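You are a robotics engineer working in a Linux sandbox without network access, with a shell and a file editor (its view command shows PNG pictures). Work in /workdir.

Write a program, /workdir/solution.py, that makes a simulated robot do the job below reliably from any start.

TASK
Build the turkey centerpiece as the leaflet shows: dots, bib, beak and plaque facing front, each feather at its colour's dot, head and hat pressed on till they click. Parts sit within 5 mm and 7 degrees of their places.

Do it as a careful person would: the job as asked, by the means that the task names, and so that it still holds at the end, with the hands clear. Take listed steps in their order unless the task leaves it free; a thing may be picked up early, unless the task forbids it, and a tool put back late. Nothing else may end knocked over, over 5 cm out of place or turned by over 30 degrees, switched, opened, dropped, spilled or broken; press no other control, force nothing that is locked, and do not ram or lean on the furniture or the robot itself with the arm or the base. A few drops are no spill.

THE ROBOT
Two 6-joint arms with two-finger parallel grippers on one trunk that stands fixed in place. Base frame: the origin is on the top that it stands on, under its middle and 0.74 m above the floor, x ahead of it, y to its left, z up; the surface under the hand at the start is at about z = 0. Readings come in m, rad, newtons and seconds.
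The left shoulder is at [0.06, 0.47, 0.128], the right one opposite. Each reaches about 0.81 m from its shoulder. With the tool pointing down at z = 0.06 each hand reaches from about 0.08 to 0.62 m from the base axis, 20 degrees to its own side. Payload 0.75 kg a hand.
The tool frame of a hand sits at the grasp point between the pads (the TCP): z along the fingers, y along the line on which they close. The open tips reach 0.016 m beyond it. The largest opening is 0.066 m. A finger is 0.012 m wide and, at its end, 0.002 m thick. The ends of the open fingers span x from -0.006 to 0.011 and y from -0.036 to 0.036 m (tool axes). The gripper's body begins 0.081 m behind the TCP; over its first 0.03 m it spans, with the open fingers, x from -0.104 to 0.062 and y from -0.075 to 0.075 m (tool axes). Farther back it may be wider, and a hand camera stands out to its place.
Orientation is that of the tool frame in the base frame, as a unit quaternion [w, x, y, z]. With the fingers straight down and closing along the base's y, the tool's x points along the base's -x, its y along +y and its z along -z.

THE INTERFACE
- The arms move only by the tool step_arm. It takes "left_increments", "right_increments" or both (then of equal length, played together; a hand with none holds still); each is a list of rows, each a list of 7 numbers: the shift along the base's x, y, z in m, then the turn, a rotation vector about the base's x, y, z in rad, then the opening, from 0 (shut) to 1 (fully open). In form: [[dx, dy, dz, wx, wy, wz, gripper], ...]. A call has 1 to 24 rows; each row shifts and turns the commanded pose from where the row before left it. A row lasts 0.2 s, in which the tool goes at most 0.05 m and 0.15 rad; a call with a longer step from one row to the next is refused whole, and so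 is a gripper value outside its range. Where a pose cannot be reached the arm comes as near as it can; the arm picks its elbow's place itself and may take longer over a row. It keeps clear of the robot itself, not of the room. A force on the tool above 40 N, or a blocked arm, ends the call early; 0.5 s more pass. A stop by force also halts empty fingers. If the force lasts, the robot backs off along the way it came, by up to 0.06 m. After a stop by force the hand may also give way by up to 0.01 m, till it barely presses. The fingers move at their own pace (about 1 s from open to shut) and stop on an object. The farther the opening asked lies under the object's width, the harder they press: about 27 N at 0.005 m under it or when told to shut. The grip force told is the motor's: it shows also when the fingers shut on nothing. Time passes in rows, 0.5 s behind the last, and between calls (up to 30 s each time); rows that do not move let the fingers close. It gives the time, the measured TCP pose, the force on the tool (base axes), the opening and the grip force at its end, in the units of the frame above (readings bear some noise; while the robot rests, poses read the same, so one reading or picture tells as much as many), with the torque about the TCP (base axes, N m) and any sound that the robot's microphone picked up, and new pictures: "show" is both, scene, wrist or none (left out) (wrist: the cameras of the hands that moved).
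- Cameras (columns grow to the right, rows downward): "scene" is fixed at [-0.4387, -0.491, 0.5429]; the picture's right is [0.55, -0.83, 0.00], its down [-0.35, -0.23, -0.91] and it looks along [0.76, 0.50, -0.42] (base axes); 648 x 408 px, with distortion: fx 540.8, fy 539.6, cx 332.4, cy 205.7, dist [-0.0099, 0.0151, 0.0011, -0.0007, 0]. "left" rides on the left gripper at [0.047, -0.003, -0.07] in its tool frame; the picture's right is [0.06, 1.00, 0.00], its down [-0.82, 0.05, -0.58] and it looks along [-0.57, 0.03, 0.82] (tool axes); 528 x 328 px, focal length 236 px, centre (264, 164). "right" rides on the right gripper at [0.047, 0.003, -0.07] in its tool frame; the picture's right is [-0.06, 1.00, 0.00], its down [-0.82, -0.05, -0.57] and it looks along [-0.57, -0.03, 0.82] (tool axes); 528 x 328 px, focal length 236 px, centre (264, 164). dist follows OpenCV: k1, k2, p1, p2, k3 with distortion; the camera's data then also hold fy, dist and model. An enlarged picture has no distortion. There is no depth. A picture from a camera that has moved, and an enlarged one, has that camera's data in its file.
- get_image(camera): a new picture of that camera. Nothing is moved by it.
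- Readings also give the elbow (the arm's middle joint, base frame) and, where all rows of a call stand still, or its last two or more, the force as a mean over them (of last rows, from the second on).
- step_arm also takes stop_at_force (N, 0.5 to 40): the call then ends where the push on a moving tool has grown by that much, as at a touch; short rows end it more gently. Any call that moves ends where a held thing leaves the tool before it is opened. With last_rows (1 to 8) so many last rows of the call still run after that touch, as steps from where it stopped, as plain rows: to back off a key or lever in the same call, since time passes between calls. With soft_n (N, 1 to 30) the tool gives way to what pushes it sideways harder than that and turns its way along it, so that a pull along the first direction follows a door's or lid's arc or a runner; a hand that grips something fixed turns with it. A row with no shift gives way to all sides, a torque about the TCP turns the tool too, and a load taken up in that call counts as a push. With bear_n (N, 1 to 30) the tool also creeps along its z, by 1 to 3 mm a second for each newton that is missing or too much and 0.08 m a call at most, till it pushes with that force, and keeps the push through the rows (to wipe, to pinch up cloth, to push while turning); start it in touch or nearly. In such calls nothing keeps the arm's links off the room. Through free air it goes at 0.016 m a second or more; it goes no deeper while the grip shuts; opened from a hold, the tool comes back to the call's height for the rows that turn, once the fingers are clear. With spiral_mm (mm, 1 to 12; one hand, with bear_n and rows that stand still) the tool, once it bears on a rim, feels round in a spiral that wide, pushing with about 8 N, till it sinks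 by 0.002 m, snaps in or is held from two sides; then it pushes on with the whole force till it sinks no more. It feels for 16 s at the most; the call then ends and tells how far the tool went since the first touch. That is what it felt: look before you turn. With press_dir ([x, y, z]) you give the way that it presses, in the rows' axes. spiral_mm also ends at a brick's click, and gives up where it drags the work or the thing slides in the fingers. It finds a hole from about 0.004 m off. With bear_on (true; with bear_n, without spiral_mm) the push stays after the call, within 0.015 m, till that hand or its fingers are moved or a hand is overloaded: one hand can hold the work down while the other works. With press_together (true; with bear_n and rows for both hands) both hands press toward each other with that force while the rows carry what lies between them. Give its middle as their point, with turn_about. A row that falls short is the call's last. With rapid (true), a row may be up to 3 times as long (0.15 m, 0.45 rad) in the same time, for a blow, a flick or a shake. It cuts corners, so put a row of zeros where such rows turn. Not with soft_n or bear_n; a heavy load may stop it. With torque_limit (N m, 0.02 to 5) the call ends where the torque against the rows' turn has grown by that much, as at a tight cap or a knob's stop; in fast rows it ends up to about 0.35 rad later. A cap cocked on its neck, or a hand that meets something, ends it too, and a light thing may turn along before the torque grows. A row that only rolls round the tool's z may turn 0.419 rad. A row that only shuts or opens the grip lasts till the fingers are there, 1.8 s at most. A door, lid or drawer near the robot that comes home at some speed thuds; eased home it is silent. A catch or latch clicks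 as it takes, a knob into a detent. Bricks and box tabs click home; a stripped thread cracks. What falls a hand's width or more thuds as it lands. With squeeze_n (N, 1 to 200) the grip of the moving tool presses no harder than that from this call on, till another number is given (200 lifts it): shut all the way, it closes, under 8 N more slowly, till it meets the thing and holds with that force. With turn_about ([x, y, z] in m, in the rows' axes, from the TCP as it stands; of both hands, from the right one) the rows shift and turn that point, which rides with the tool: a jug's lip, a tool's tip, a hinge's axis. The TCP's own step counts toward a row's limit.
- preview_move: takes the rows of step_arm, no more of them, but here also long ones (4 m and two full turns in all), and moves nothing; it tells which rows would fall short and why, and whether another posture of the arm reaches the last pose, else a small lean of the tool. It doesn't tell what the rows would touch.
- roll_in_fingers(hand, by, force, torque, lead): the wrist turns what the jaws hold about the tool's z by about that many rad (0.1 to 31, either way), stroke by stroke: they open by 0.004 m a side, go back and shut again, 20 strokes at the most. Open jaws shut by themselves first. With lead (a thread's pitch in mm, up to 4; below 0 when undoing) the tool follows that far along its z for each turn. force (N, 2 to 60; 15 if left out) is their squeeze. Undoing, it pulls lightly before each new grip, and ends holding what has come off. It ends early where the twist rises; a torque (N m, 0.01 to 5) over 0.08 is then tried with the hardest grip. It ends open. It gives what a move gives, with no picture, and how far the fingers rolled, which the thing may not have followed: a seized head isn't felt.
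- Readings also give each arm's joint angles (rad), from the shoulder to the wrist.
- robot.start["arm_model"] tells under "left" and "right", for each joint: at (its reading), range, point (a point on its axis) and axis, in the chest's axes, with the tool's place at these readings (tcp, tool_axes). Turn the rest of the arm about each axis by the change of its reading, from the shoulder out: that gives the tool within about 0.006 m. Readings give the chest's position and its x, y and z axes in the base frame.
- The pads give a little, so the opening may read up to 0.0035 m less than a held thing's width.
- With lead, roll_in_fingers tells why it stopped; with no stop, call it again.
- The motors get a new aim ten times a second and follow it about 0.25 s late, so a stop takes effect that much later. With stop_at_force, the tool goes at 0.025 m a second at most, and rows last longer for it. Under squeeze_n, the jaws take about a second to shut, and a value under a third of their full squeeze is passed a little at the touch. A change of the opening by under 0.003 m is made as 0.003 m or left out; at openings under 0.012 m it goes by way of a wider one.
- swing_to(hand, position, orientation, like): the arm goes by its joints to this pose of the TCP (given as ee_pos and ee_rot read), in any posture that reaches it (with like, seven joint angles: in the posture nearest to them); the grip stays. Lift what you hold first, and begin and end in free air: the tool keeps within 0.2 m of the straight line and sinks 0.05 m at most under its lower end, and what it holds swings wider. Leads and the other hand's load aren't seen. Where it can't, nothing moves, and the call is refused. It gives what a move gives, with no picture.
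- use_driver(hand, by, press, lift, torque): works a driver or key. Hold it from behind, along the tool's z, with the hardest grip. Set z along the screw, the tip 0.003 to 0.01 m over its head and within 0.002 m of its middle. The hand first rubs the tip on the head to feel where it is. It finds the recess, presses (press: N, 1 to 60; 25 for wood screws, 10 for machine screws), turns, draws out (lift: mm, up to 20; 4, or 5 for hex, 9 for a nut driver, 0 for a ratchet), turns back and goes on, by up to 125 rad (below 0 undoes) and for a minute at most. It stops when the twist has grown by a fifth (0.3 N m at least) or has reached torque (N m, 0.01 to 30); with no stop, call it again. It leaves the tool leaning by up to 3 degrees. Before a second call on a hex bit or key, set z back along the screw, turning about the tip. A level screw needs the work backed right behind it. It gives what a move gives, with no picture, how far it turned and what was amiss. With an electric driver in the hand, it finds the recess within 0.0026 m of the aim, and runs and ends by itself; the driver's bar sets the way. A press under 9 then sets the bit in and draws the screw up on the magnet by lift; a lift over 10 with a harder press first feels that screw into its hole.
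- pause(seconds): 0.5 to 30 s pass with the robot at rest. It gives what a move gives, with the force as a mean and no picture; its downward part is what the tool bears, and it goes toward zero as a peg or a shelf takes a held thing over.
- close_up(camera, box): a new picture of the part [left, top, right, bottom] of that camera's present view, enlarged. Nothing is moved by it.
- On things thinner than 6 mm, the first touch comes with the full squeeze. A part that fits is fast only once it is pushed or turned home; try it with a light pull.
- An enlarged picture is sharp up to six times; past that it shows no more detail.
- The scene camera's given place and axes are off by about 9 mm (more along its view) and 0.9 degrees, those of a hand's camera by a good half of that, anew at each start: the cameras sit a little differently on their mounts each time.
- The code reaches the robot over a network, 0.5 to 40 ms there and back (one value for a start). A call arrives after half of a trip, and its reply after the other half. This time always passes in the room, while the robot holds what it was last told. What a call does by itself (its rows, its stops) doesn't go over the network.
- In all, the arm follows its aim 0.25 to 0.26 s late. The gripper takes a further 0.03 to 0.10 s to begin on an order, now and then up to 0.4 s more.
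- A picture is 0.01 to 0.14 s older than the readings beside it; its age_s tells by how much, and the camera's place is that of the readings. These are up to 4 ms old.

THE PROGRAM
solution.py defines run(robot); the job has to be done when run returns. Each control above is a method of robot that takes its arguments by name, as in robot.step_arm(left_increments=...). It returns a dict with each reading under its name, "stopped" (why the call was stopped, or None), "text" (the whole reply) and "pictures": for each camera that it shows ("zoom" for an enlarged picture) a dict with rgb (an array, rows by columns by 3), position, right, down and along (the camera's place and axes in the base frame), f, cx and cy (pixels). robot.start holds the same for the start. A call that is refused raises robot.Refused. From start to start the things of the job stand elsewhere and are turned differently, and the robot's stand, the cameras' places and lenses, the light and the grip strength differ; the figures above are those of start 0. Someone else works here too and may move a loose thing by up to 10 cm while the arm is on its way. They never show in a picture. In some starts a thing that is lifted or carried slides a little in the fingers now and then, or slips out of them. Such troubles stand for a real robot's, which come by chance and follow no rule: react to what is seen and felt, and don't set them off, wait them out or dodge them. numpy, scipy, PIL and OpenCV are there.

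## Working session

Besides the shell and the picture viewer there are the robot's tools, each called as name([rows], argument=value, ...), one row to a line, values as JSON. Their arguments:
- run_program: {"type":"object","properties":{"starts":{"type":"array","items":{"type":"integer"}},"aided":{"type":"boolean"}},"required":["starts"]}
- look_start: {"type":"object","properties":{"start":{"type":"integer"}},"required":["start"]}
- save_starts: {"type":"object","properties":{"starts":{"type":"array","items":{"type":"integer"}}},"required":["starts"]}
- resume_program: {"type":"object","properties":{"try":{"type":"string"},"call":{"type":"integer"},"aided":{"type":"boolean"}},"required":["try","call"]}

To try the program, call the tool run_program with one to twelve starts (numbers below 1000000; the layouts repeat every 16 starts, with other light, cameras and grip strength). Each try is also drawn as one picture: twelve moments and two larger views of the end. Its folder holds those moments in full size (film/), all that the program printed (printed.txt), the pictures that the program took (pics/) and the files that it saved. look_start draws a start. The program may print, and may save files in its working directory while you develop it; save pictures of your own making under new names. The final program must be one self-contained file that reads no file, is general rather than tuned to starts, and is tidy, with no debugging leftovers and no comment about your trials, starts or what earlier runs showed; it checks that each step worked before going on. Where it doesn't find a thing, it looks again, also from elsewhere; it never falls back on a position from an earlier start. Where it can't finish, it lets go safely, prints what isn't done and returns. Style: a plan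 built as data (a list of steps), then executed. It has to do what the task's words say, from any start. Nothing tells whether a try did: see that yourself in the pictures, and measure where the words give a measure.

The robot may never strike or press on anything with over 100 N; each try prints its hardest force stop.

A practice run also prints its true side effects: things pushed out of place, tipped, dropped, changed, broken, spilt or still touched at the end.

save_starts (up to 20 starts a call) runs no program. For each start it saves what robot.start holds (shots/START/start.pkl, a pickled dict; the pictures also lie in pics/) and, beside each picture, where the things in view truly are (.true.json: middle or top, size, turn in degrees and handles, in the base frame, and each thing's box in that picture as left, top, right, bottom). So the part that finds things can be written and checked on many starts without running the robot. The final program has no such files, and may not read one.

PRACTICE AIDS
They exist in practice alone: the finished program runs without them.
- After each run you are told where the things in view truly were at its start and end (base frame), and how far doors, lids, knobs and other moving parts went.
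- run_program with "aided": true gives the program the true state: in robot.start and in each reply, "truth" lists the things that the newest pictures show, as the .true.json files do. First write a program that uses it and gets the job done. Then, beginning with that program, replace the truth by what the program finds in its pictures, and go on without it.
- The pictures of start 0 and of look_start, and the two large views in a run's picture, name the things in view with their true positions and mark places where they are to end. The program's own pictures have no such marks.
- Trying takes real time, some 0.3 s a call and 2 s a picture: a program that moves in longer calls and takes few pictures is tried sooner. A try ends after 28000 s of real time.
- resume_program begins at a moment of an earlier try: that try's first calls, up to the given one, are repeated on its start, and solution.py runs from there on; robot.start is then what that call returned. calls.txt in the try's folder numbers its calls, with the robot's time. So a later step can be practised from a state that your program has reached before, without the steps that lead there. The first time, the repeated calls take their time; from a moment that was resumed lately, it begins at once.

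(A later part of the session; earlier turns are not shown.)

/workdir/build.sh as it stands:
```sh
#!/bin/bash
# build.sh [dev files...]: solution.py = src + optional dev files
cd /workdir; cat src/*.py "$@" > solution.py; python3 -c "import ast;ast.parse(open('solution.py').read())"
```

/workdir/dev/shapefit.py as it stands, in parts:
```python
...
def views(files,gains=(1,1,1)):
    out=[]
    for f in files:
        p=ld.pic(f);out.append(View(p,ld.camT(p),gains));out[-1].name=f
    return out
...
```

run_program(starts=[0,1,2,3,4,5,6,7], aided=true)

```text
start 0: the program ran to its end; ended at 258 s after 102 calls; force stops 0; side effects: none; picture: runs/010_start0/film.png
truly, at the start (base frame, m): turkey plinth middle [0.206, 0.073, 0.016], turned 35.0 degrees; tail fan middle [0.428, -0.274, 0.041], turned -85.0 degrees; purple feather middle [0.451, 0.388, 0.066], turned -106.0 degrees; red feather middle [0.356, 0.384, 0.066], turned -106.0 degrees; orange feather middle [0.391, 0.503, 0.066], turned -106.0 degrees; yellow feather middle [0.434, 0.329, 0.066], turned -106.0 degrees; green feather middle [0.339, 0.324, 0.066], turned -106.0 degrees; teal feather middle [0.469, 0.448, 0.066], turned -106.0 degrees; pink feather middle [0.373, 0.443, 0.066], turned -106.0 degrees; turkey body middle [0.488, -0.025, 0.045], turned -89.0 degrees; thanks plaque middle [0.203, -0.305, 0.018], turned 108.0 degrees; turkey head middle [0.321, -0.241, 0.021], turned -143.0 degrees; pilgrim hat middle [0.455, -0.403, 0.014], turned 169.0 degrees; feather holder middle [0.408, 0.401, 0.013], turned -106.0 degrees; turkey leaflet middle [0.682, 0.276, 0.133], turned -99.0 degrees
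truly, at the end (base frame, m): turkey plinth middle [0.206, 0.073, 0.016], turned 35.0 degrees; tail fan middle [0.428, -0.274, 0.041], turned -85.0 degrees; purple feather middle [0.451, 0.388, 0.066], turned -106.0 degrees; red feather middle [0.356, 0.384, 0.066], turned -106.0 degrees; orange feather middle [0.391, 0.503, 0.066], turned -106.0 degrees; yellow feather middle [0.434, 0.329, 0.066], turned -106.0 degrees; green feather middle [0.339, 0.324, 0.066], turned -106.0 degrees; teal feather middle [0.469, 0.448, 0.066], turned -106.0 degrees; pink feather middle [0.373, 0.443, 0.066], turned -106.0 degrees; turkey body middle [0.488, -0.025, 0.045], turned -89.0 degrees; thanks plaque middle [0.203, -0.305, 0.018], turned 108.0 degrees; turkey head middle [0.321, -0.241, 0.021], turned -143.0 degrees; pilgrim hat middle [0.455, -0.403, 0.014], turned 169.0 degrees; yellow tempera bottle middle [0.735, -0.4, 0.071], turned 0.0 degrees; brown tempera bottle middle [0.755, -0.49, 0.071], turned 0.0 degrees; feather holder middle [0.408, 0.401, 0.013], turned -106.0 degrees

start 1: the program ran to its end; ended at 255 s after 98 calls; force stops 0; side effects: none; picture: runs/010_start1/film.png
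truly, at the start (base frame, m): turkey plinth middle [0.353, 0.12, 0.016], turned -122.0 degrees; tail fan middle [0.411, -0.227, 0.041], turned -81.0 degrees; purple feather middle [0.322, 0.404, 0.066], turned -83.0 degrees; red feather middle [0.236, 0.362, 0.066], turned -83.0 degrees; orange feather middle [0.217, 0.479, 0.066], turned -83.0 degrees; yellow feather middle [0.329, 0.342, 0.066], turned -83.0 degrees; green feather middle [0.243, 0.301, 0.066], turned -83.0 degrees; teal feather middle [0.315, 0.465, 0.066], turned -83.0 degrees; pink feather middle [0.229, 0.424, 0.066], turned -83.0 degrees; turkey body middle [0.468, -0.095, 0.045], turned -152.0 degrees; thanks plaque middle [0.234, -0.115, 0.018], turned -124.0 degrees; turkey head middle [0.325, -0.114, 0.021], turned -76.0 degrees; pilgrim hat middle [0.308, -0.264, 0.014], turned -33.0 degrees; feather holder middle [0.277, 0.398, 0.013], turned -83.0 degrees; turkey leaflet middle [0.636, 0.509, 0.133], turned -81.0 degrees; yellow tempera bottle middle [0.735, -0.35, 0.071], turned 0.0 degrees
truly, at the end (base frame, m): turkey plinth middle [0.353, 0.12, 0.016], turned -122.0 degrees; tail fan middle [0.411, -0.227, 0.041], turned -81.0 degrees; purple feather middle [0.322, 0.404, 0.066], turned -83.0 degrees; red feather middle [0.236, 0.362, 0.066], turned -83.0 degrees; orange feather middle [0.217, 0.479, 0.066], turned -83.0 degrees; yellow feather middle [0.329, 0.342, 0.066], turned -83.0 degrees; green feather middle [0.243, 0.301, 0.066], turned -83.0 degrees; teal feather middle [0.315, 0.465, 0.066], turned -83.0 degrees; pink feather middle [0.229, 0.424, 0.066], turned -83.0 degrees; turkey body middle [0.506, -0.171, 0.045], turned -127.0 degrees; thanks plaque middle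 [0.234, -0.115, 0.018], turned -124.0 degrees; turkey head middle [0.325, -0.114, 0.021], turned -76.0 degrees; pilgrim hat middle [0.308, -0.264, 0.014], turned -33.0 degrees; yellow tempera bottle middle [0.735, -0.35, 0.071], turned 0.0 degrees; feather holder middle [0.277, 0.398, 0.013], turned -83.0 degrees

start 2: the program ran to its end; ended at 256 s after 105 calls; force stops 0; side effects: none; picture: runs/010_start2/film.png
truly, at the start (base frame, m): turkey plinth middle [0.262, -0.075, 0.016], turned 177.0 degrees; tail fan middle [0.376, -0.269, 0.041], turned -85.0 degrees; purple feather middle [0.371, 0.201, 0.066], turned -118.0 degrees; red feather middle [0.277, 0.216, 0.066], turned -118.0 degrees; orange feather middle [0.336, 0.325, 0.066], turned -118.0 degrees; yellow feather middle [0.341, 0.146, 0.066], turned -118.0 degrees; green feather middle [0.247, 0.162, 0.066], turned -118.0 degrees; teal feather middle [0.4, 0.255, 0.066], turned -118.0 degrees; pink feather middle [0.306, 0.271, 0.066], turned -118.0 degrees; turkey body middle [0.524, -0.294, 0.045], turned 156.0 degrees; thanks plaque middle [0.163, -0.338, 0.018], turned -75.0 degrees; turkey head middle [0.265, -0.228, 0.021], turned -22.0 degrees; pilgrim hat middle [0.268, -0.367, 0.014], turned 84.0 degrees; feather holder middle [0.331, 0.222, 0.013], turned -118.0 degrees; turkey leaflet middle [0.621, 0.215, 0.133], turned -88.0 degrees
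truly, at the end (base frame, m): turkey plinth middle [0.262, -0.075, 0.016], turned 177.0 degrees; tail fan middle [0.376, -0.269, 0.041], turned -85.0 degrees; purple feather middle [0.371, 0.201, 0.066], turned -118.0 degrees; red feather middle [0.277, 0.216, 0.066], turned -118.0 degrees; orange feather middle [0.336, 0.325, 0.066], turned -118.0 degrees; yellow feather middle [0.341, 0.146, 0.066], turned -118.0 degrees; green feather middle [0.247, 0.162, 0.066], turned -118.0 degrees; teal feather middle [0.4, 0.255, 0.066], turned -118.0 degrees; pink feather middle [0.306, 0.271, 0.066], turned -118.0 degrees; turkey body middle [0.524, -0.294, 0.045], turned 156.0 degrees; thanks plaque middle [0.163, -0.338, 0.018], turned -75.0 degrees; turkey head middle [0.265, -0.228, 0.021], turned -22.0 degrees; pilgrim hat middle [0.268, -0.367, 0.014], turned 84.0 degrees; feather holder middle [0.331, 0.222, 0.013], turned -118.0 degrees; yellow tempera bottle middle [0.685, -0.5, 0.071], turned 0.0 degrees; turkey leaflet middle [0.621, 0.215, 0.133], turned -88.0 degrees

start 3: the program ran to its end; ended at 244 s after 102 calls; force stops 0; side effects: none; picture: runs/010_start3/film.png
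truly, at the start (base frame, m): turkey plinth middle [0.385, -0.014, 0.016], turned -147.0 degrees; tail fan middle [0.484, -0.274, 0.041], turned -53.0 degrees; purple feather middle [0.335, 0.385, 0.066], turned -88.0 degrees; red feather middle [0.246, 0.351, 0.066], turned -88.0 degrees; orange feather middle [0.242, 0.475, 0.066], turned -88.0 degrees; yellow feather middle [0.337, 0.323, 0.066], turned -88.0 degrees; green feather middle [0.248, 0.289, 0.066], turned -88.0 degrees; teal feather middle [0.333, 0.447, 0.066], turned -88.0 degrees; pink feather middle [0.244, 0.413, 0.066], turned -88.0 degrees; turkey body middle [0.127, 0.042, 0.045], turned 53.0 degrees; thanks plaque middle [0.224, -0.174, 0.018], turned -85.0 degrees; turkey head middle [0.27, -0.331, 0.021], turned -95.0 degrees; pilgrim hat middle [0.383, -0.369, 0.014], turned -119.0 degrees; feather holder middle [0.29, 0.384, 0.013], turned -88.0 degrees; turkey leaflet middle [0.537, 0.367, 0.133], turned -90.0 degrees; yellow tempera bottle middle [0.735, -0.4, 0.071], turned 0.0 degrees
truly, at the end (base frame, m): turkey plinth middle [0.385, -0.014, 0.016], turned -147.0 degrees; tail fan middle [0.484, -0.274, 0.041], turned -53.0 degrees; purple feather middle [0.335, 0.385, 0.066], turned -88.0 degrees; red feather middle [0.246, 0.351, 0.066], turned -88.0 degrees; orange feather middle [0.242, 0.475, 0.066], turned -88.0 degrees; yellow feather middle [0.337, 0.323, 0.066], turned -88.0 degrees; green feather middle [0.248, 0.289, 0.066], turned -88.0 degrees; teal feather middle [0.333, 0.447, 0.066], turned -88.0 degrees; pink feather middle [0.244, 0.413, 0.066], turned -88.0 degrees; turkey body middle [0.127, 0.042, 0.045], turned 53.0 degrees; thanks plaque middle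 [0.224, -0.174, 0.018], turned -85.0 degrees; turkey head middle [0.27, -0.331, 0.021], turned -95.0 degrees; pilgrim hat middle [0.383, -0.369, 0.014], turned -119.0 degrees

start 4: the program ran to its end; ended at 258 s after 104 calls; force stops 0; side effects: none; picture: runs/010_start4/film.png
truly, at the start (base frame, m): turkey plinth middle [0.335, 0.112, 0.016], turned 172.0 degrees; tail fan middle [0.481, -0.148, 0.041], turned -102.0 degrees; purple feather middle [0.39, 0.432, 0.066], turned -54.0 degrees; red feather middle [0.335, 0.354, 0.066], turned -54.0 degrees; orange feather middle [0.262, 0.454, 0.066], turned -54.0 degrees; yellow feather middle [0.426, 0.382, 0.066], turned -54.0 degrees; green feather middle [0.371, 0.304, 0.066], turned -54.0 degrees; teal feather middle [0.353, 0.482, 0.066], turned -54.0 degrees; pink feather middle [0.298, 0.404, 0.066], turned -54.0 degrees; turkey body middle [0.062, -0.241, 0.045], turned 121.0 degrees; thanks plaque middle [0.18, -0.232, 0.018], turned -70.0 degrees; turkey head middle [0.416, -0.259, 0.021], turned -114.0 degrees; pilgrim hat middle [0.385, -0.401, 0.014], turned 175.0 degrees; feather holder middle [0.353, 0.405, 0.013], turned -54.0 degrees; turkey leaflet middle [0.646, 0.317, 0.133], turned -92.0 degrees
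truly, at the end (base frame, m): turkey plinth middle [0.335, 0.112, 0.016], turned 172.0 degrees; tail fan middle [0.481, -0.148, 0.041], turned -102.0 degrees; purple feather middle [0.39, 0.432, 0.066], turned -54.0 degrees; red feather middle [0.335, 0.354, 0.066], turned -54.0 degrees; orange feather middle [0.262, 0.454, 0.066], turned -54.0 degrees; yellow feather middle [0.426, 0.382, 0.066], turned -54.0 degrees; green feather middle [0.371, 0.304, 0.066], turned -54.0 degrees; teal feather middle [0.353, 0.482, 0.066], turned -54.0 degrees; pink feather middle [0.298, 0.404, 0.066], turned -54.0 degrees; turkey body middle [0.062, -0.241, 0.045], turned 121.0 degrees; thanks plaque middle [0.18, -0.232, 0.018], turned -70.0 degrees; turkey head middle [0.416, -0.259, 0.021], turned -114.0 degrees; pilgrim hat middle [0.385, -0.401, 0.014], turned 175.0 degrees; feather holder middle [0.353, 0.405, 0.013], turned -54.0 degrees; yellow tempera bottle middle [0.735, -0.4, 0.071], turned 0.0 degrees; brown tempera bottle middle [0.755, -0.49, 0.071], turned 0.0 degrees

start 5: the program ran to its end; ended at 251 s after 103 calls; force stops 0; side effects: none; picture: runs/010_start5/film.png
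truly, at the start (base frame, m): turkey plinth middle [0.275, 0.09, 0.016], turned 163.0 degrees; tail fan middle [0.472, -0.252, 0.041], turned -112.0 degrees; purple feather middle [0.374, 0.336, 0.066], turned -99.0 degrees; red feather middle [0.281, 0.32, 0.066], turned -99.0 degrees; orange feather middle [0.3, 0.442, 0.066], turned -99.0 degrees; yellow feather middle [0.365, 0.275, 0.066], turned -99.0 degrees; green feather middle [0.271, 0.258, 0.066], turned -99.0 degrees; teal feather middle [0.384, 0.397, 0.066], turned -99.0 degrees; pink feather middle [0.291, 0.381, 0.066], turned -99.0 degrees; turkey body middle [0.101, -0.091, 0.045], turned 137.0 degrees; thanks plaque middle [0.279, -0.153, 0.018], turned -86.0 degrees; turkey head middle [0.336, -0.214, 0.021], turned -87.0 degrees; pilgrim hat middle [0.435, -0.417, 0.014], turned 27.0 degrees; feather holder middle [0.33, 0.343, 0.013], turned -99.0 degrees; turkey leaflet middle [0.664, 0.428, 0.133], turned -93.0 degrees
truly, at the end (base frame, m): turkey plinth middle [0.275, 0.09, 0.016], turned 163.0 degrees; tail fan middle [0.472, -0.252, 0.041], turned -112.0 degrees; purple feather middle [0.374, 0.336, 0.066], turned -99.0 degrees; red feather middle [0.281, 0.32, 0.066], turned -99.0 degrees; orange feather middle [0.3, 0.442, 0.066], turned -99.0 degrees; yellow feather middle [0.365, 0.275, 0.066], turned -99.0 degrees; green feather middle [0.271, 0.258, 0.066], turned -99.0 degrees; teal feather middle [0.384, 0.397, 0.066], turned -99.0 degrees; pink feather middle [0.291, 0.381, 0.066], turned -99.0 degrees; turkey body middle [0.101, -0.091, 0.045], turned 137.0 degrees; thanks plaque middle [0.279, -0.153, 0.018], turned -86.0 degrees; turkey head middle [0.336, -0.214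, 0.021], turned -87.0 degrees; pilgrim hat middle [0.435, -0.417, 0.014], turned 27.0 degrees; yellow tempera bottle middle [0.735, -0.4, 0.071], turned 0.0 degrees; red tempera bottle middle [0.755, -0.31, 0.071], turned 0.0 degrees; feather holder middle [0.33, 0.343, 0.013], turned -99.0 degrees

start 6: the program ran to its end; ended at 252 s after 101 calls; force stops 0; side effects: none; picture: runs/010_start6/film.png
truly, at the start (base frame, m): turkey plinth middle [0.232, -0.06, 0.016], turned 77.0 degrees; tail fan middle [0.467, -0.275, 0.041], turned -121.0 degrees; purple feather middle [0.284, 0.232, 0.066], turned -79.0 degrees; red feather middle [0.202, 0.185, 0.066], turned -79.0 degrees; orange feather middle [0.178, 0.306, 0.066], turned -79.0 degrees; yellow feather middle [0.296, 0.171, 0.066], turned -79.0 degrees; green feather middle [0.214, 0.124, 0.066], turned -79.0 degrees; teal feather middle [0.272, 0.293, 0.066], turned -79.0 degrees; pink feather middle [0.19, 0.246, 0.066], turned -79.0 degrees; turkey body middle [0.067, -0.124, 0.045], turned 23.0 degrees; thanks plaque middle [0.195, -0.292, 0.018], turned -79.0 degrees; turkey head middle [0.275, -0.402, 0.021], turned -108.0 degrees; pilgrim hat middle [0.392, -0.414, 0.014], turned -21.0 degrees; feather holder middle [0.24, 0.224, 0.013], turned -79.0 degrees; turkey leaflet middle [0.548, 0.352, 0.133], turned -82.0 degrees
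truly, at the end (base frame, m): turkey plinth middle [0.232, -0.06, 0.016], turned 77.0 degrees; tail fan middle [0.467, -0.275, 0.041], turned -121.0 degrees; purple feather middle [0.284, 0.232, 0.066], turned -79.0 degrees; red feather middle [0.202, 0.185, 0.066], turned -79.0 degrees; orange feather middle [0.178, 0.306, 0.066], turned -79.0 degrees; yellow feather middle [0.296, 0.171, 0.066], turned -79.0 degrees; green feather middle [0.214, 0.124, 0.066], turned -79.0 degrees; teal feather middle [0.272, 0.293, 0.066], turned -79.0 degrees; pink feather middle [0.19, 0.246, 0.066], turned -79.0 degrees; turkey body middle [0.067, -0.124, 0.045], turned 23.0 degrees; thanks plaque middle [0.195, -0.292, 0.018], turned -79.0 degrees; turkey head middle [0.275, -0.402, 0.021], turned -108.0 degrees; pilgrim hat middle [0.392, -0.414, 0.014], turned -21.0 degrees; feather holder middle [0.24, 0.224, 0.013], turned -79.0 degrees

start 7: the program ran to its end; ended at 255 s after 102 calls; force stops 0; side effects: none; picture: runs/010_start7/film.png
truly, at the start (base frame, m): turkey plinth middle [0.359, 0.048, 0.016], turned 80.0 degrees; tail fan middle [0.485, -0.281, 0.041], turned -57.0 degrees; purple feather middle [0.326, 0.332, 0.066], turned -87.0 degrees; red feather middle [0.238, 0.296, 0.066], turned -87.0 degrees; orange feather middle [0.231, 0.419, 0.066], turned -87.0 degrees; yellow feather middle [0.329, 0.27, 0.066], turned -87.0 degrees; green feather middle [0.241, 0.234, 0.066], turned -87.0 degrees; teal feather middle [0.322, 0.394, 0.066], turned -87.0 degrees; pink feather middle [0.234, 0.357, 0.066], turned -87.0 degrees; thanks plaque middle [0.097, -0.174, 0.018], turned -94.0 degrees; turkey head middle [0.395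, -0.252, 0.021], turned -8.0 degrees; pilgrim hat middle [0.313, -0.361, 0.014], turned -98.0 degrees; feather holder middle [0.281, 0.329, 0.013], turned -87.0 degrees; turkey leaflet middle [0.62, 0.316, 0.133], turned -88.0 degrees; yellow tempera bottle middle [0.685, -0.45, 0.071], turned 0.0 degrees; brown tempera bottle middle [0.705, -0.54, 0.071], turned 0.0 degrees
truly, at the end (base frame, m): turkey plinth middle [0.359, 0.048, 0.016], turned 80.0 degrees; tail fan middle [0.485, -0.281, 0.041], turned -57.0 degrees; purple feather middle [0.326, 0.332, 0.066], turned -87.0 degrees; red feather middle [0.238, 0.296, 0.066], turned -87.0 degrees; orange feather middle [0.231, 0.419, 0.066], turned -87.0 degrees; yellow feather middle [0.329, 0.27, 0.066], turned -87.0 degrees; green feather middle [0.241, 0.234, 0.066], turned -87.0 degrees; teal feather middle [0.322, 0.394, 0.066], turned -87.0 degrees; pink feather middle [0.234, 0.357, 0.066], turned -87.0 degrees; turkey body middle [0.436, -0.131, 0.045], turned -143.0 degrees; thanks plaque middle [0.097, -0.174, 0.018], turned -94.0 degrees; turkey head middle [0.395, -0.252, 0.021], turned -8.0 degrees; pilgrim hat middle [0.313, -0.361, 0.014], turned -98.0 degrees
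```

```bash
cd /workdir
cat runs/010_start0/dev.txt; for s in 1 2 3 4 5 6 7; do grep -v sight runs/010_start$s/dev.txt | tail -4; grep sight runs/010_start$s/dev.txt | awk '{printf "%s:%s ", $3,$6}'; echo; done
```

```text
[4] gains [0.95 0.98 1.03]
[12] gains [0.81 0.85 0.89]
[19] fingers 4 [array([-2.05,  1.07,  3.59, -0.08, -3.14, -2.19]), array([-5.76, -3.7 ,  2.43, -1.65,  2.37, 18.41])]
[21]    sight plinth left sup 0.77 n 400 [-22.73   3.84  -3.25] [ 0.45  2.81 -1.68]
[24]    sight plinth left sup 0.93 n 380 [ 9.34 10.51 -2.63] [ 1.01 -0.42  0.84]
[27]    sight plinth left sup 0.95 n 400 [1.95 1.26 0.41] [-0.05 -0.29 -0.11]
[29]    sight plinth left sup 1.00 n 400 [-0.58 -0.01 -0.04] [ 0.03  0.15 -0.07]
[31]    sight plinth left sup 0.89 n 400 [-0.11 -0.27 -0.27] [0.   0.07 0.1 ]
[33]    sight plinth left sup 0.91 n 400 [ 0.37 -0.08 -0.02] [ 0.04 -0.01  0.06]
[36]    sight plinth left sup 0.74 n 400 [-0.66 -0.56  0.45] [ 0.02 -0.02 -0.03]
[40]    sight plinth left sup 1.00 n 400 [ 0.28 -0.75  0.16] [-0.03  0.04  0.01]
[45]    sight plinth right sup 0.92 n 400 [ 14.56  12.63 -11.1 ] [ 1.27 -4.93  1.75]
[47]    sight plinth right sup 0.95 n 400 [0.3  0.96 2.16] [ 0.04 -0.41 -0.21]
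[49]    sight plinth right sup 0.95 n 400 [ 0.07 -1.96 -0.46] [-0.42 -0.26 -0.12]
[52]    sight plinth right sup 0.88 n 404 [-2.48  0.42 -0.02] [ 0.1  -0.05 -0.04]
[55]    sight plinth right sup 1.00 n 400 [-1.36 -0.57 -0.09] [0.04 0.   0.14]
[57]    sight plinth right sup 0.95 n 400 [-0.08 -0.26 -0.35] [-0.01 -0.21 -0.04]
[59]    sight plinth right sup 0.87 n 400 [ 1.7  -0.63 -0.14] [-0.01 -0.35 -0.04]
[63]    sight plinth right sup 0.90 n 400 [0.11 0.48 0.55] [ 0.16 -0.15 -0.09]
[65] rms [0.68 0.71 0.6  0.49 0.35 0.45] plinth [  4.19  -2.43   0.     0.     0.   -19.21]
[65] left [-0.64 -0.17 -0.33  0.22 -2.61  1.97] [-1.6   1.93  3.5 ] [ 0.06  0.52 -0.2 ] [-1.88  1.24  3.56] [ 0.11 -0.36 -0.07]
[65] right [-0.9  -0.38  0.26  1.28  1.01  5.12] [ 1.6  -1.93  1.87] [ 0.02  0.24 -0.27] [-5.92 -3.65  2.26] [-0.04  0.4   1.12]
[85]    sight holder left sup 0.97 n 329 [ 7.9  -2.78  2.32] [ 0.27  0.1  -0.9 ]
[87]    sight holder left sup 0.98 n 295 [ 9.21 -3.19  1.84] [ 0.24  0.02 -1.04]
[91]    sight leaflet left sup 0.40 n 367 [ 2.76  0.23 -0.86] [-1.08  0.89  1.11]
[93]    sight fan right sup 0.86 n 524 [ 0.11 -5.97 -0.07] [-0.01 -0.43 -1.13]
[96]    sight plaque right sup 0.91 n 400 [-3.37 -1.99 -0.1 ] [ 0.15  1.23 -1.42]
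[98]    sight body right sup 0.83 n 289 [ 5.23 -3.13 -0.7 ] [ 0.26 -0.21 -0.39]
[100]    sight head right sup 0.88 n 305 [-0.12 -4.02  1.04] [ 0.   -0.19 -0.72]
[102]    sight hat right sup 0.77 n 311 [-1.79 -5.22 -0.1 ] [-0.21  0.5  -0.12]
[102] cpu 6 s, wall 151 s
[62] rms [0.63 1.56 0.74 0.48 0.53 0.57] plinth [-0.62 -4.93  0.    0.    0.   -2.99]
[62] left [ 1.34 -0.15 -0.81 -6.33  1.38  0.13] [2.38 3.8  1.92] [-0.23  0.35  0.37] [ 1.95 -0.33 -3.44] [-0.25 -0.22  0.28]
[62] right [ 1.15  0.38 -0.41 -3.9  -0.93  0.63] [-2.38 -3.8   1.54] [-0.39 -0.27  0.33] [1.54 5.57 0.41] [-0.01  0.22  0.6 ]
[98] cpu 7 s, wall 151 s
plinth:0.73 plinth:0.97 plinth:1.00 plinth:0.97 plinth:0.73 plinth:0.89 plinth:0.88 plinth:0.87 plinth:0.96 plinth:1.00 plinth:0.86 plinth:0.87 plinth:1.00 plinth:0.97 plinth:0.83 plinth:0.89 holder:0.89 holder:0.98 leaflet:0.48 fan:0.84 plaque:0.95 body:0.76 head:0.82 hat:0.71 
[67] rms [0.65 0.78 0.52 0.46 0.36 0.27] plinth [ 4.47  3.35  0.    0.    0.   12.84]
[67] left [-0.44  0.13 -0.39  2.69 -0.38 -0.9 ] [-0.98  1.09  0.96] [ 0.31  0.07 -0.14] [10.13  2.78 -7.66] [-0.41  0.06 -0.07]
[67] right [-0.46  0.24  0.15  2.95 -1.85  0.54] [ 0.98 -1.09  3.49] [-0.04 -0.41 -0.15] [ 1.71  2.03 -5.49] [-0.16  0.18  0.43]
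[105] cpu 7 s, wall 153 s
plinth:0.84 plinth:0.83 plinth:0.78 plinth:1.00 plinth:0.99 plinth:0.84 plinth:0.99 plinth:0.67 plinth:0.92 plinth:0.86 plinth:0.92 plinth:0.86 plinth:0.87 plinth:0.95 plinth:0.91 plinth:0.89 holder:0.94 holder:0.94 leaflet:0.45 fan:0.92 plaque:0.96 body:0.67 head:0.84 hat:0.30 
[64] rms [0.86 0.85 0.95 0.53 0.48 0.44] plinth [-0.52 -1.49  0.    0.    0.   -6.5 ]
[64] left [ 0.34 -0.02  0.04 -1.57  0.17 -1.57] [0.4  0.5  2.67] [ 0.1  -0.1   0.11] [1.88 3.81 8.47] [-0.43 -0.13 -0.19]
[64] right [ 0.03 -0.36 -0.36 -0.46  0.98  0.76] [-0.4  -0.5   0.84] [-0.06  0.45  0.01] [-4.54 -2.44  5.11] [-0.16 -0.63  0.15]
[102] cpu 7 s, wall 142 s
plinth:0.76 plinth:0.80 plinth:0.89 plinth:0.83 plinth:0.80 plinth:0.99 plinth:0.83 plinth:0.83 plinth:0.87 plinth:0.98 plinth:0.95 plinth:0.95 plinth:0.86 plinth:0.86 plinth:1.00 plinth:0.89 holder:0.96 holder:0.97 leaflet:0.55 fan:0.93 plaque:0.93 body:0.69 head:0.80 hat:0.64 
[68] rms [0.72 0.42 0.74 0.51 0.3  0.42] plinth [  2.43  -3.4    0.     0.     0.   -14.34]
[68] left [-0.19  0.03  0.25 -0.76 -2.24  0.57] [-0.63  0.23  1.68] [ 0.01 -0.11 -0.06] [-7.23  0.76  1.03] [ 0.17  0.22 -0.16]
[68] right [-0.38  0.23 -0.11 -0.85  1.62  4.25] [ 0.63 -0.23  5.08] [-0.31  0.04 -0.12] [-1.26 -3.   -0.35] [ 0.09 -0.37  0.39]
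[104] cpu 7 s, wall 149 s
plinth:0.85 plinth:0.90 plinth:0.88 plinth:0.97 plinth:1.00 plinth:0.99 plinth:0.99 plinth:0.70 plinth:0.95 plinth:0.88 plinth:0.89 plinth:0.95 plinth:0.99 plinth:0.93 plinth:0.97 plinth:0.84 holder:0.94 holder:0.95 leaflet:0.46 fan:0.92 plaque:0.91 body:0.74 head:0.85 hat:0.69 
[66] rms [0.49 0.33 0.64 0.32 0.28 0.36] plinth [-0.22 -1.13  0.    0.    0.    2.96]
[66] left [-0.58 -0.26  0.09  1.76 -0.61 -1.4 ] [ 0.13 -1.15  0.31] [-0.03  0.12 -0.18] [-1.49 -2.84  0.06] [-0.06  0.12 -0.19]
[66] right [ 0.72  0.34 -0.19 -3.27  0.56  0.71] [-0.13  1.15  3.35] [-0.33 -0.21  0.22] [-6.4   0.16  5.42] [0.5  0.04 0.14]
[103] cpu 6 s, wall 146 s
plinth:0.81 plinth:0.98 plinth:0.98 plinth:0.60 plinth:0.86 plinth:0.97 plinth:0.59 plinth:0.92 plinth:0.92 plinth:0.94 plinth:0.95 plinth:1.00 plinth:0.91 plinth:0.95 plinth:0.98 plinth:0.96 holder:0.89 holder:0.93 leaflet:0.45 fan:0.91 plaque:0.92 body:0.72 head:0.84 hat:0.72 
[65] rms [0.56 0.57 0.78 0.35 0.47 0.33] plinth [  2.04  -0.14   0.     0.     0.   -10.82]
[65] left [-0.12 -0.18  0.04 -0.03 -1.17  3.84] [-0.01  1.12  1.26] [ 0.09  0.18 -0.04] [-3.2  1.9 -0.5] [ 0.06 -0.99 -0.04]
[65] right [ 0.12  0.1  -0.11 -0.66 -0.67  0.1 ] [ 0.01 -1.12  3.27] [-0.24 -0.06  0.04] [-0.15 -2.13 -0.56] [-0.    0.52  0.11]
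[101] cpu 6 s, wall 148 s
plinth:0.75 plinth:0.90 plinth:0.65 plinth:0.90 plinth:0.96 plinth:0.85 plinth:0.96 plinth:0.89 plinth:0.84 plinth:0.94 plinth:0.97 plinth:0.86 plinth:0.99 plinth:0.90 plinth:0.94 plinth:0.90 holder:0.89 holder:0.88 leaflet:0.44 fan:0.93 plaque:0.88 body:0.68 head:0.80 hat:0.69 
[67] rms [0.82 0.67 2.22 1.04 0.53 0.89] plinth [ 1.08  2.34  0.    0.    0.   -9.34]
[67] left [-0.96 -0.    0.86  4.26 -2.1  -0.07] [-1.52 -1.31  3.18] [ 0.13 -0.04 -0.29] [-0.71  0.78  1.38] [ 0.06  0.33 -0.05]
[67] right [-0.51 -0.69 -0.05  0.82  1.56  2.1 ] [1.52 1.31 1.94] [-0.01  0.75 -0.16] [-7.55 -6.07  4.27] [-0.03  0.62  0.21]
[102] cpu 7 s, wall 153 s
plinth:0.75 plinth:0.82 plinth:0.89 plinth:0.94 plinth:0.84 plinth:0.89 plinth:0.92 plinth:0.93 plinth:0.90 plinth:0.91 plinth:0.96 plinth:0.93 plinth:0.90 plinth:0.81 plinth:0.91 plinth:0.91 holder:0.95 holder:0.91 leaflet:0.53 fan:0.93 plaque:0.80 body:0.77 head:0.88 hat:0.67 
```

```bash
cd /workdir; ls -la . src dev; wc -l src/*.py
```

```text
.:
total 96
drwxr-xr-x  8 agent agent  4096 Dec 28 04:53 .
drwxr-xr-x 22 root  root   4096 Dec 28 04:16 ..
-rwxr-xr-x  1 agent agent   186 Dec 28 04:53 build.sh
drwxr-xr-x  2 agent agent  4096 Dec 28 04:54 dev
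-rw-r--r--  1 agent agent   925 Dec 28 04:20 mont.py
drwxr-xr-x  2 agent agent  4096 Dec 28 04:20 pics
drwxr-xr-x 19 agent agent  4096 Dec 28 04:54 runs
drwxr-xr-x 18 agent agent  4096 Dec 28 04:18 shots
-rw-r--r--  1 agent agent   737 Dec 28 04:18 show_layouts.py
-rw-r--r--  1 agent agent 49136 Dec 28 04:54 solution.py
drwxr-xr-x  2 agent agent  4096 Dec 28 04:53 src
drwxr-xr-x  3 agent agent  4096 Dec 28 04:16 start0

dev:
total 136
drwxr-xr-x 2 agent agent  4096 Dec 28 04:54 .
drwxr-xr-x 8 agent agent  4096 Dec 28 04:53 ..
-rw-r--r-- 1 agent agent   642 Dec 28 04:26 a1.py
-rw-r--r-- 1 agent agent   896 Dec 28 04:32 a2.py
-rw-r--r-- 1 agent agent  1316 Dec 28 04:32 a3.py
-rw-r--r-- 1 agent agent   882 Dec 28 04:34 a4.py
-rw-r--r-- 1 agent agent   952 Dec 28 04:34 a5.py
-rw-r--r-- 1 agent agent  1268 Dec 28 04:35 a6.py
-rw-r--r-- 1 agent agent  1487 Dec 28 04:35 a7.py
-rw-r--r-- 1 agent agent  1080 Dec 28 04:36 a8.py
-rw-r--r-- 1 agent agent   491 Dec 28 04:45 a9.py
-rw-r--r-- 1 agent agent  1839 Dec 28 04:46 b1.py
-rw-r--r-- 1 agent agent  1358 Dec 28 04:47 b2.py
-rw-r--r-- 1 agent agent  1365 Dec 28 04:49 b3.py
-rw-r--r-- 1 agent agent   795 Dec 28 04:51 b4.py
-rw-r--r-- 1 agent agent 14621 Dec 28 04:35 cal004.pkl
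-rw-r--r-- 1 agent agent  1600 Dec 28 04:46 core.py
-rw-r--r-- 1 agent agent  1521 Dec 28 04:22 e1.py
-rw-r--r-- 1 agent agent  2472 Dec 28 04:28 e2.py
-rw-r--r-- 1 agent agent  1411 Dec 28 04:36 e3.py
-rw-r--r-- 1 agent agent  1038 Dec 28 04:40 e4.py
-rw-r--r-- 1 agent agent  1240 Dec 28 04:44 e5.py
-rw-r--r-- 1 agent agent  2239 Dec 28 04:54 e6.py
-rw-r--r-- 1 agent agent  1611 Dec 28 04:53 fake.py
-rw-r--r-- 1 agent agent  2333 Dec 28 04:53 hooks.py
-rw-r--r-- 1 agent agent  3961 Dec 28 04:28 kin0.py
-rw-r--r-- 1 agent agent   591 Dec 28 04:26 ld.py
-rw-r--r-- 1 agent agent  1820 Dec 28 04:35 res.pkl
-rw-r--r-- 1 agent agent  4912 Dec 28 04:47 shapefit.py
-rw-r--r-- 1 agent agent  3823 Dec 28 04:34 shapes0.py

src:
total 64
drwxr-xr-x 2 agent agent  4096 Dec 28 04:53 .
drwxr-xr-x 8 agent agent  4096 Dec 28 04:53 ..
-rw-r--r-- 1 agent agent  2902 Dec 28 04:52 10_geometry.py
-rw-r--r-- 1 agent agent  5589 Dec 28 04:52 20_solids.py
-rw-r--r-- 1 agent agent  5984 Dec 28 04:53 30_shapes.py
-rw-r--r-- 1 agent agent 10902 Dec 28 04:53 40_vision.py
-rw-r--r-- 1 agent agent   587 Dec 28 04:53 42_paints.py
-rw-r--r-- 1 agent agent  6635 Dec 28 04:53 50_arm.py
-rw-r--r-- 1 agent agent  8138 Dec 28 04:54 60_room.py
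-rw-r--r-- 1 agent agent  3827 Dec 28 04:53 62_calibration.py
   99 src/10_geometry.py
  129 src/20_solids.py
  118 src/30_shapes.py
  230 src/40_vision.py
    6 src/42_paints.py
  140 src/50_arm.py
  170 src/60_room.py
   81 src/62_calibration.py
  973 total
```

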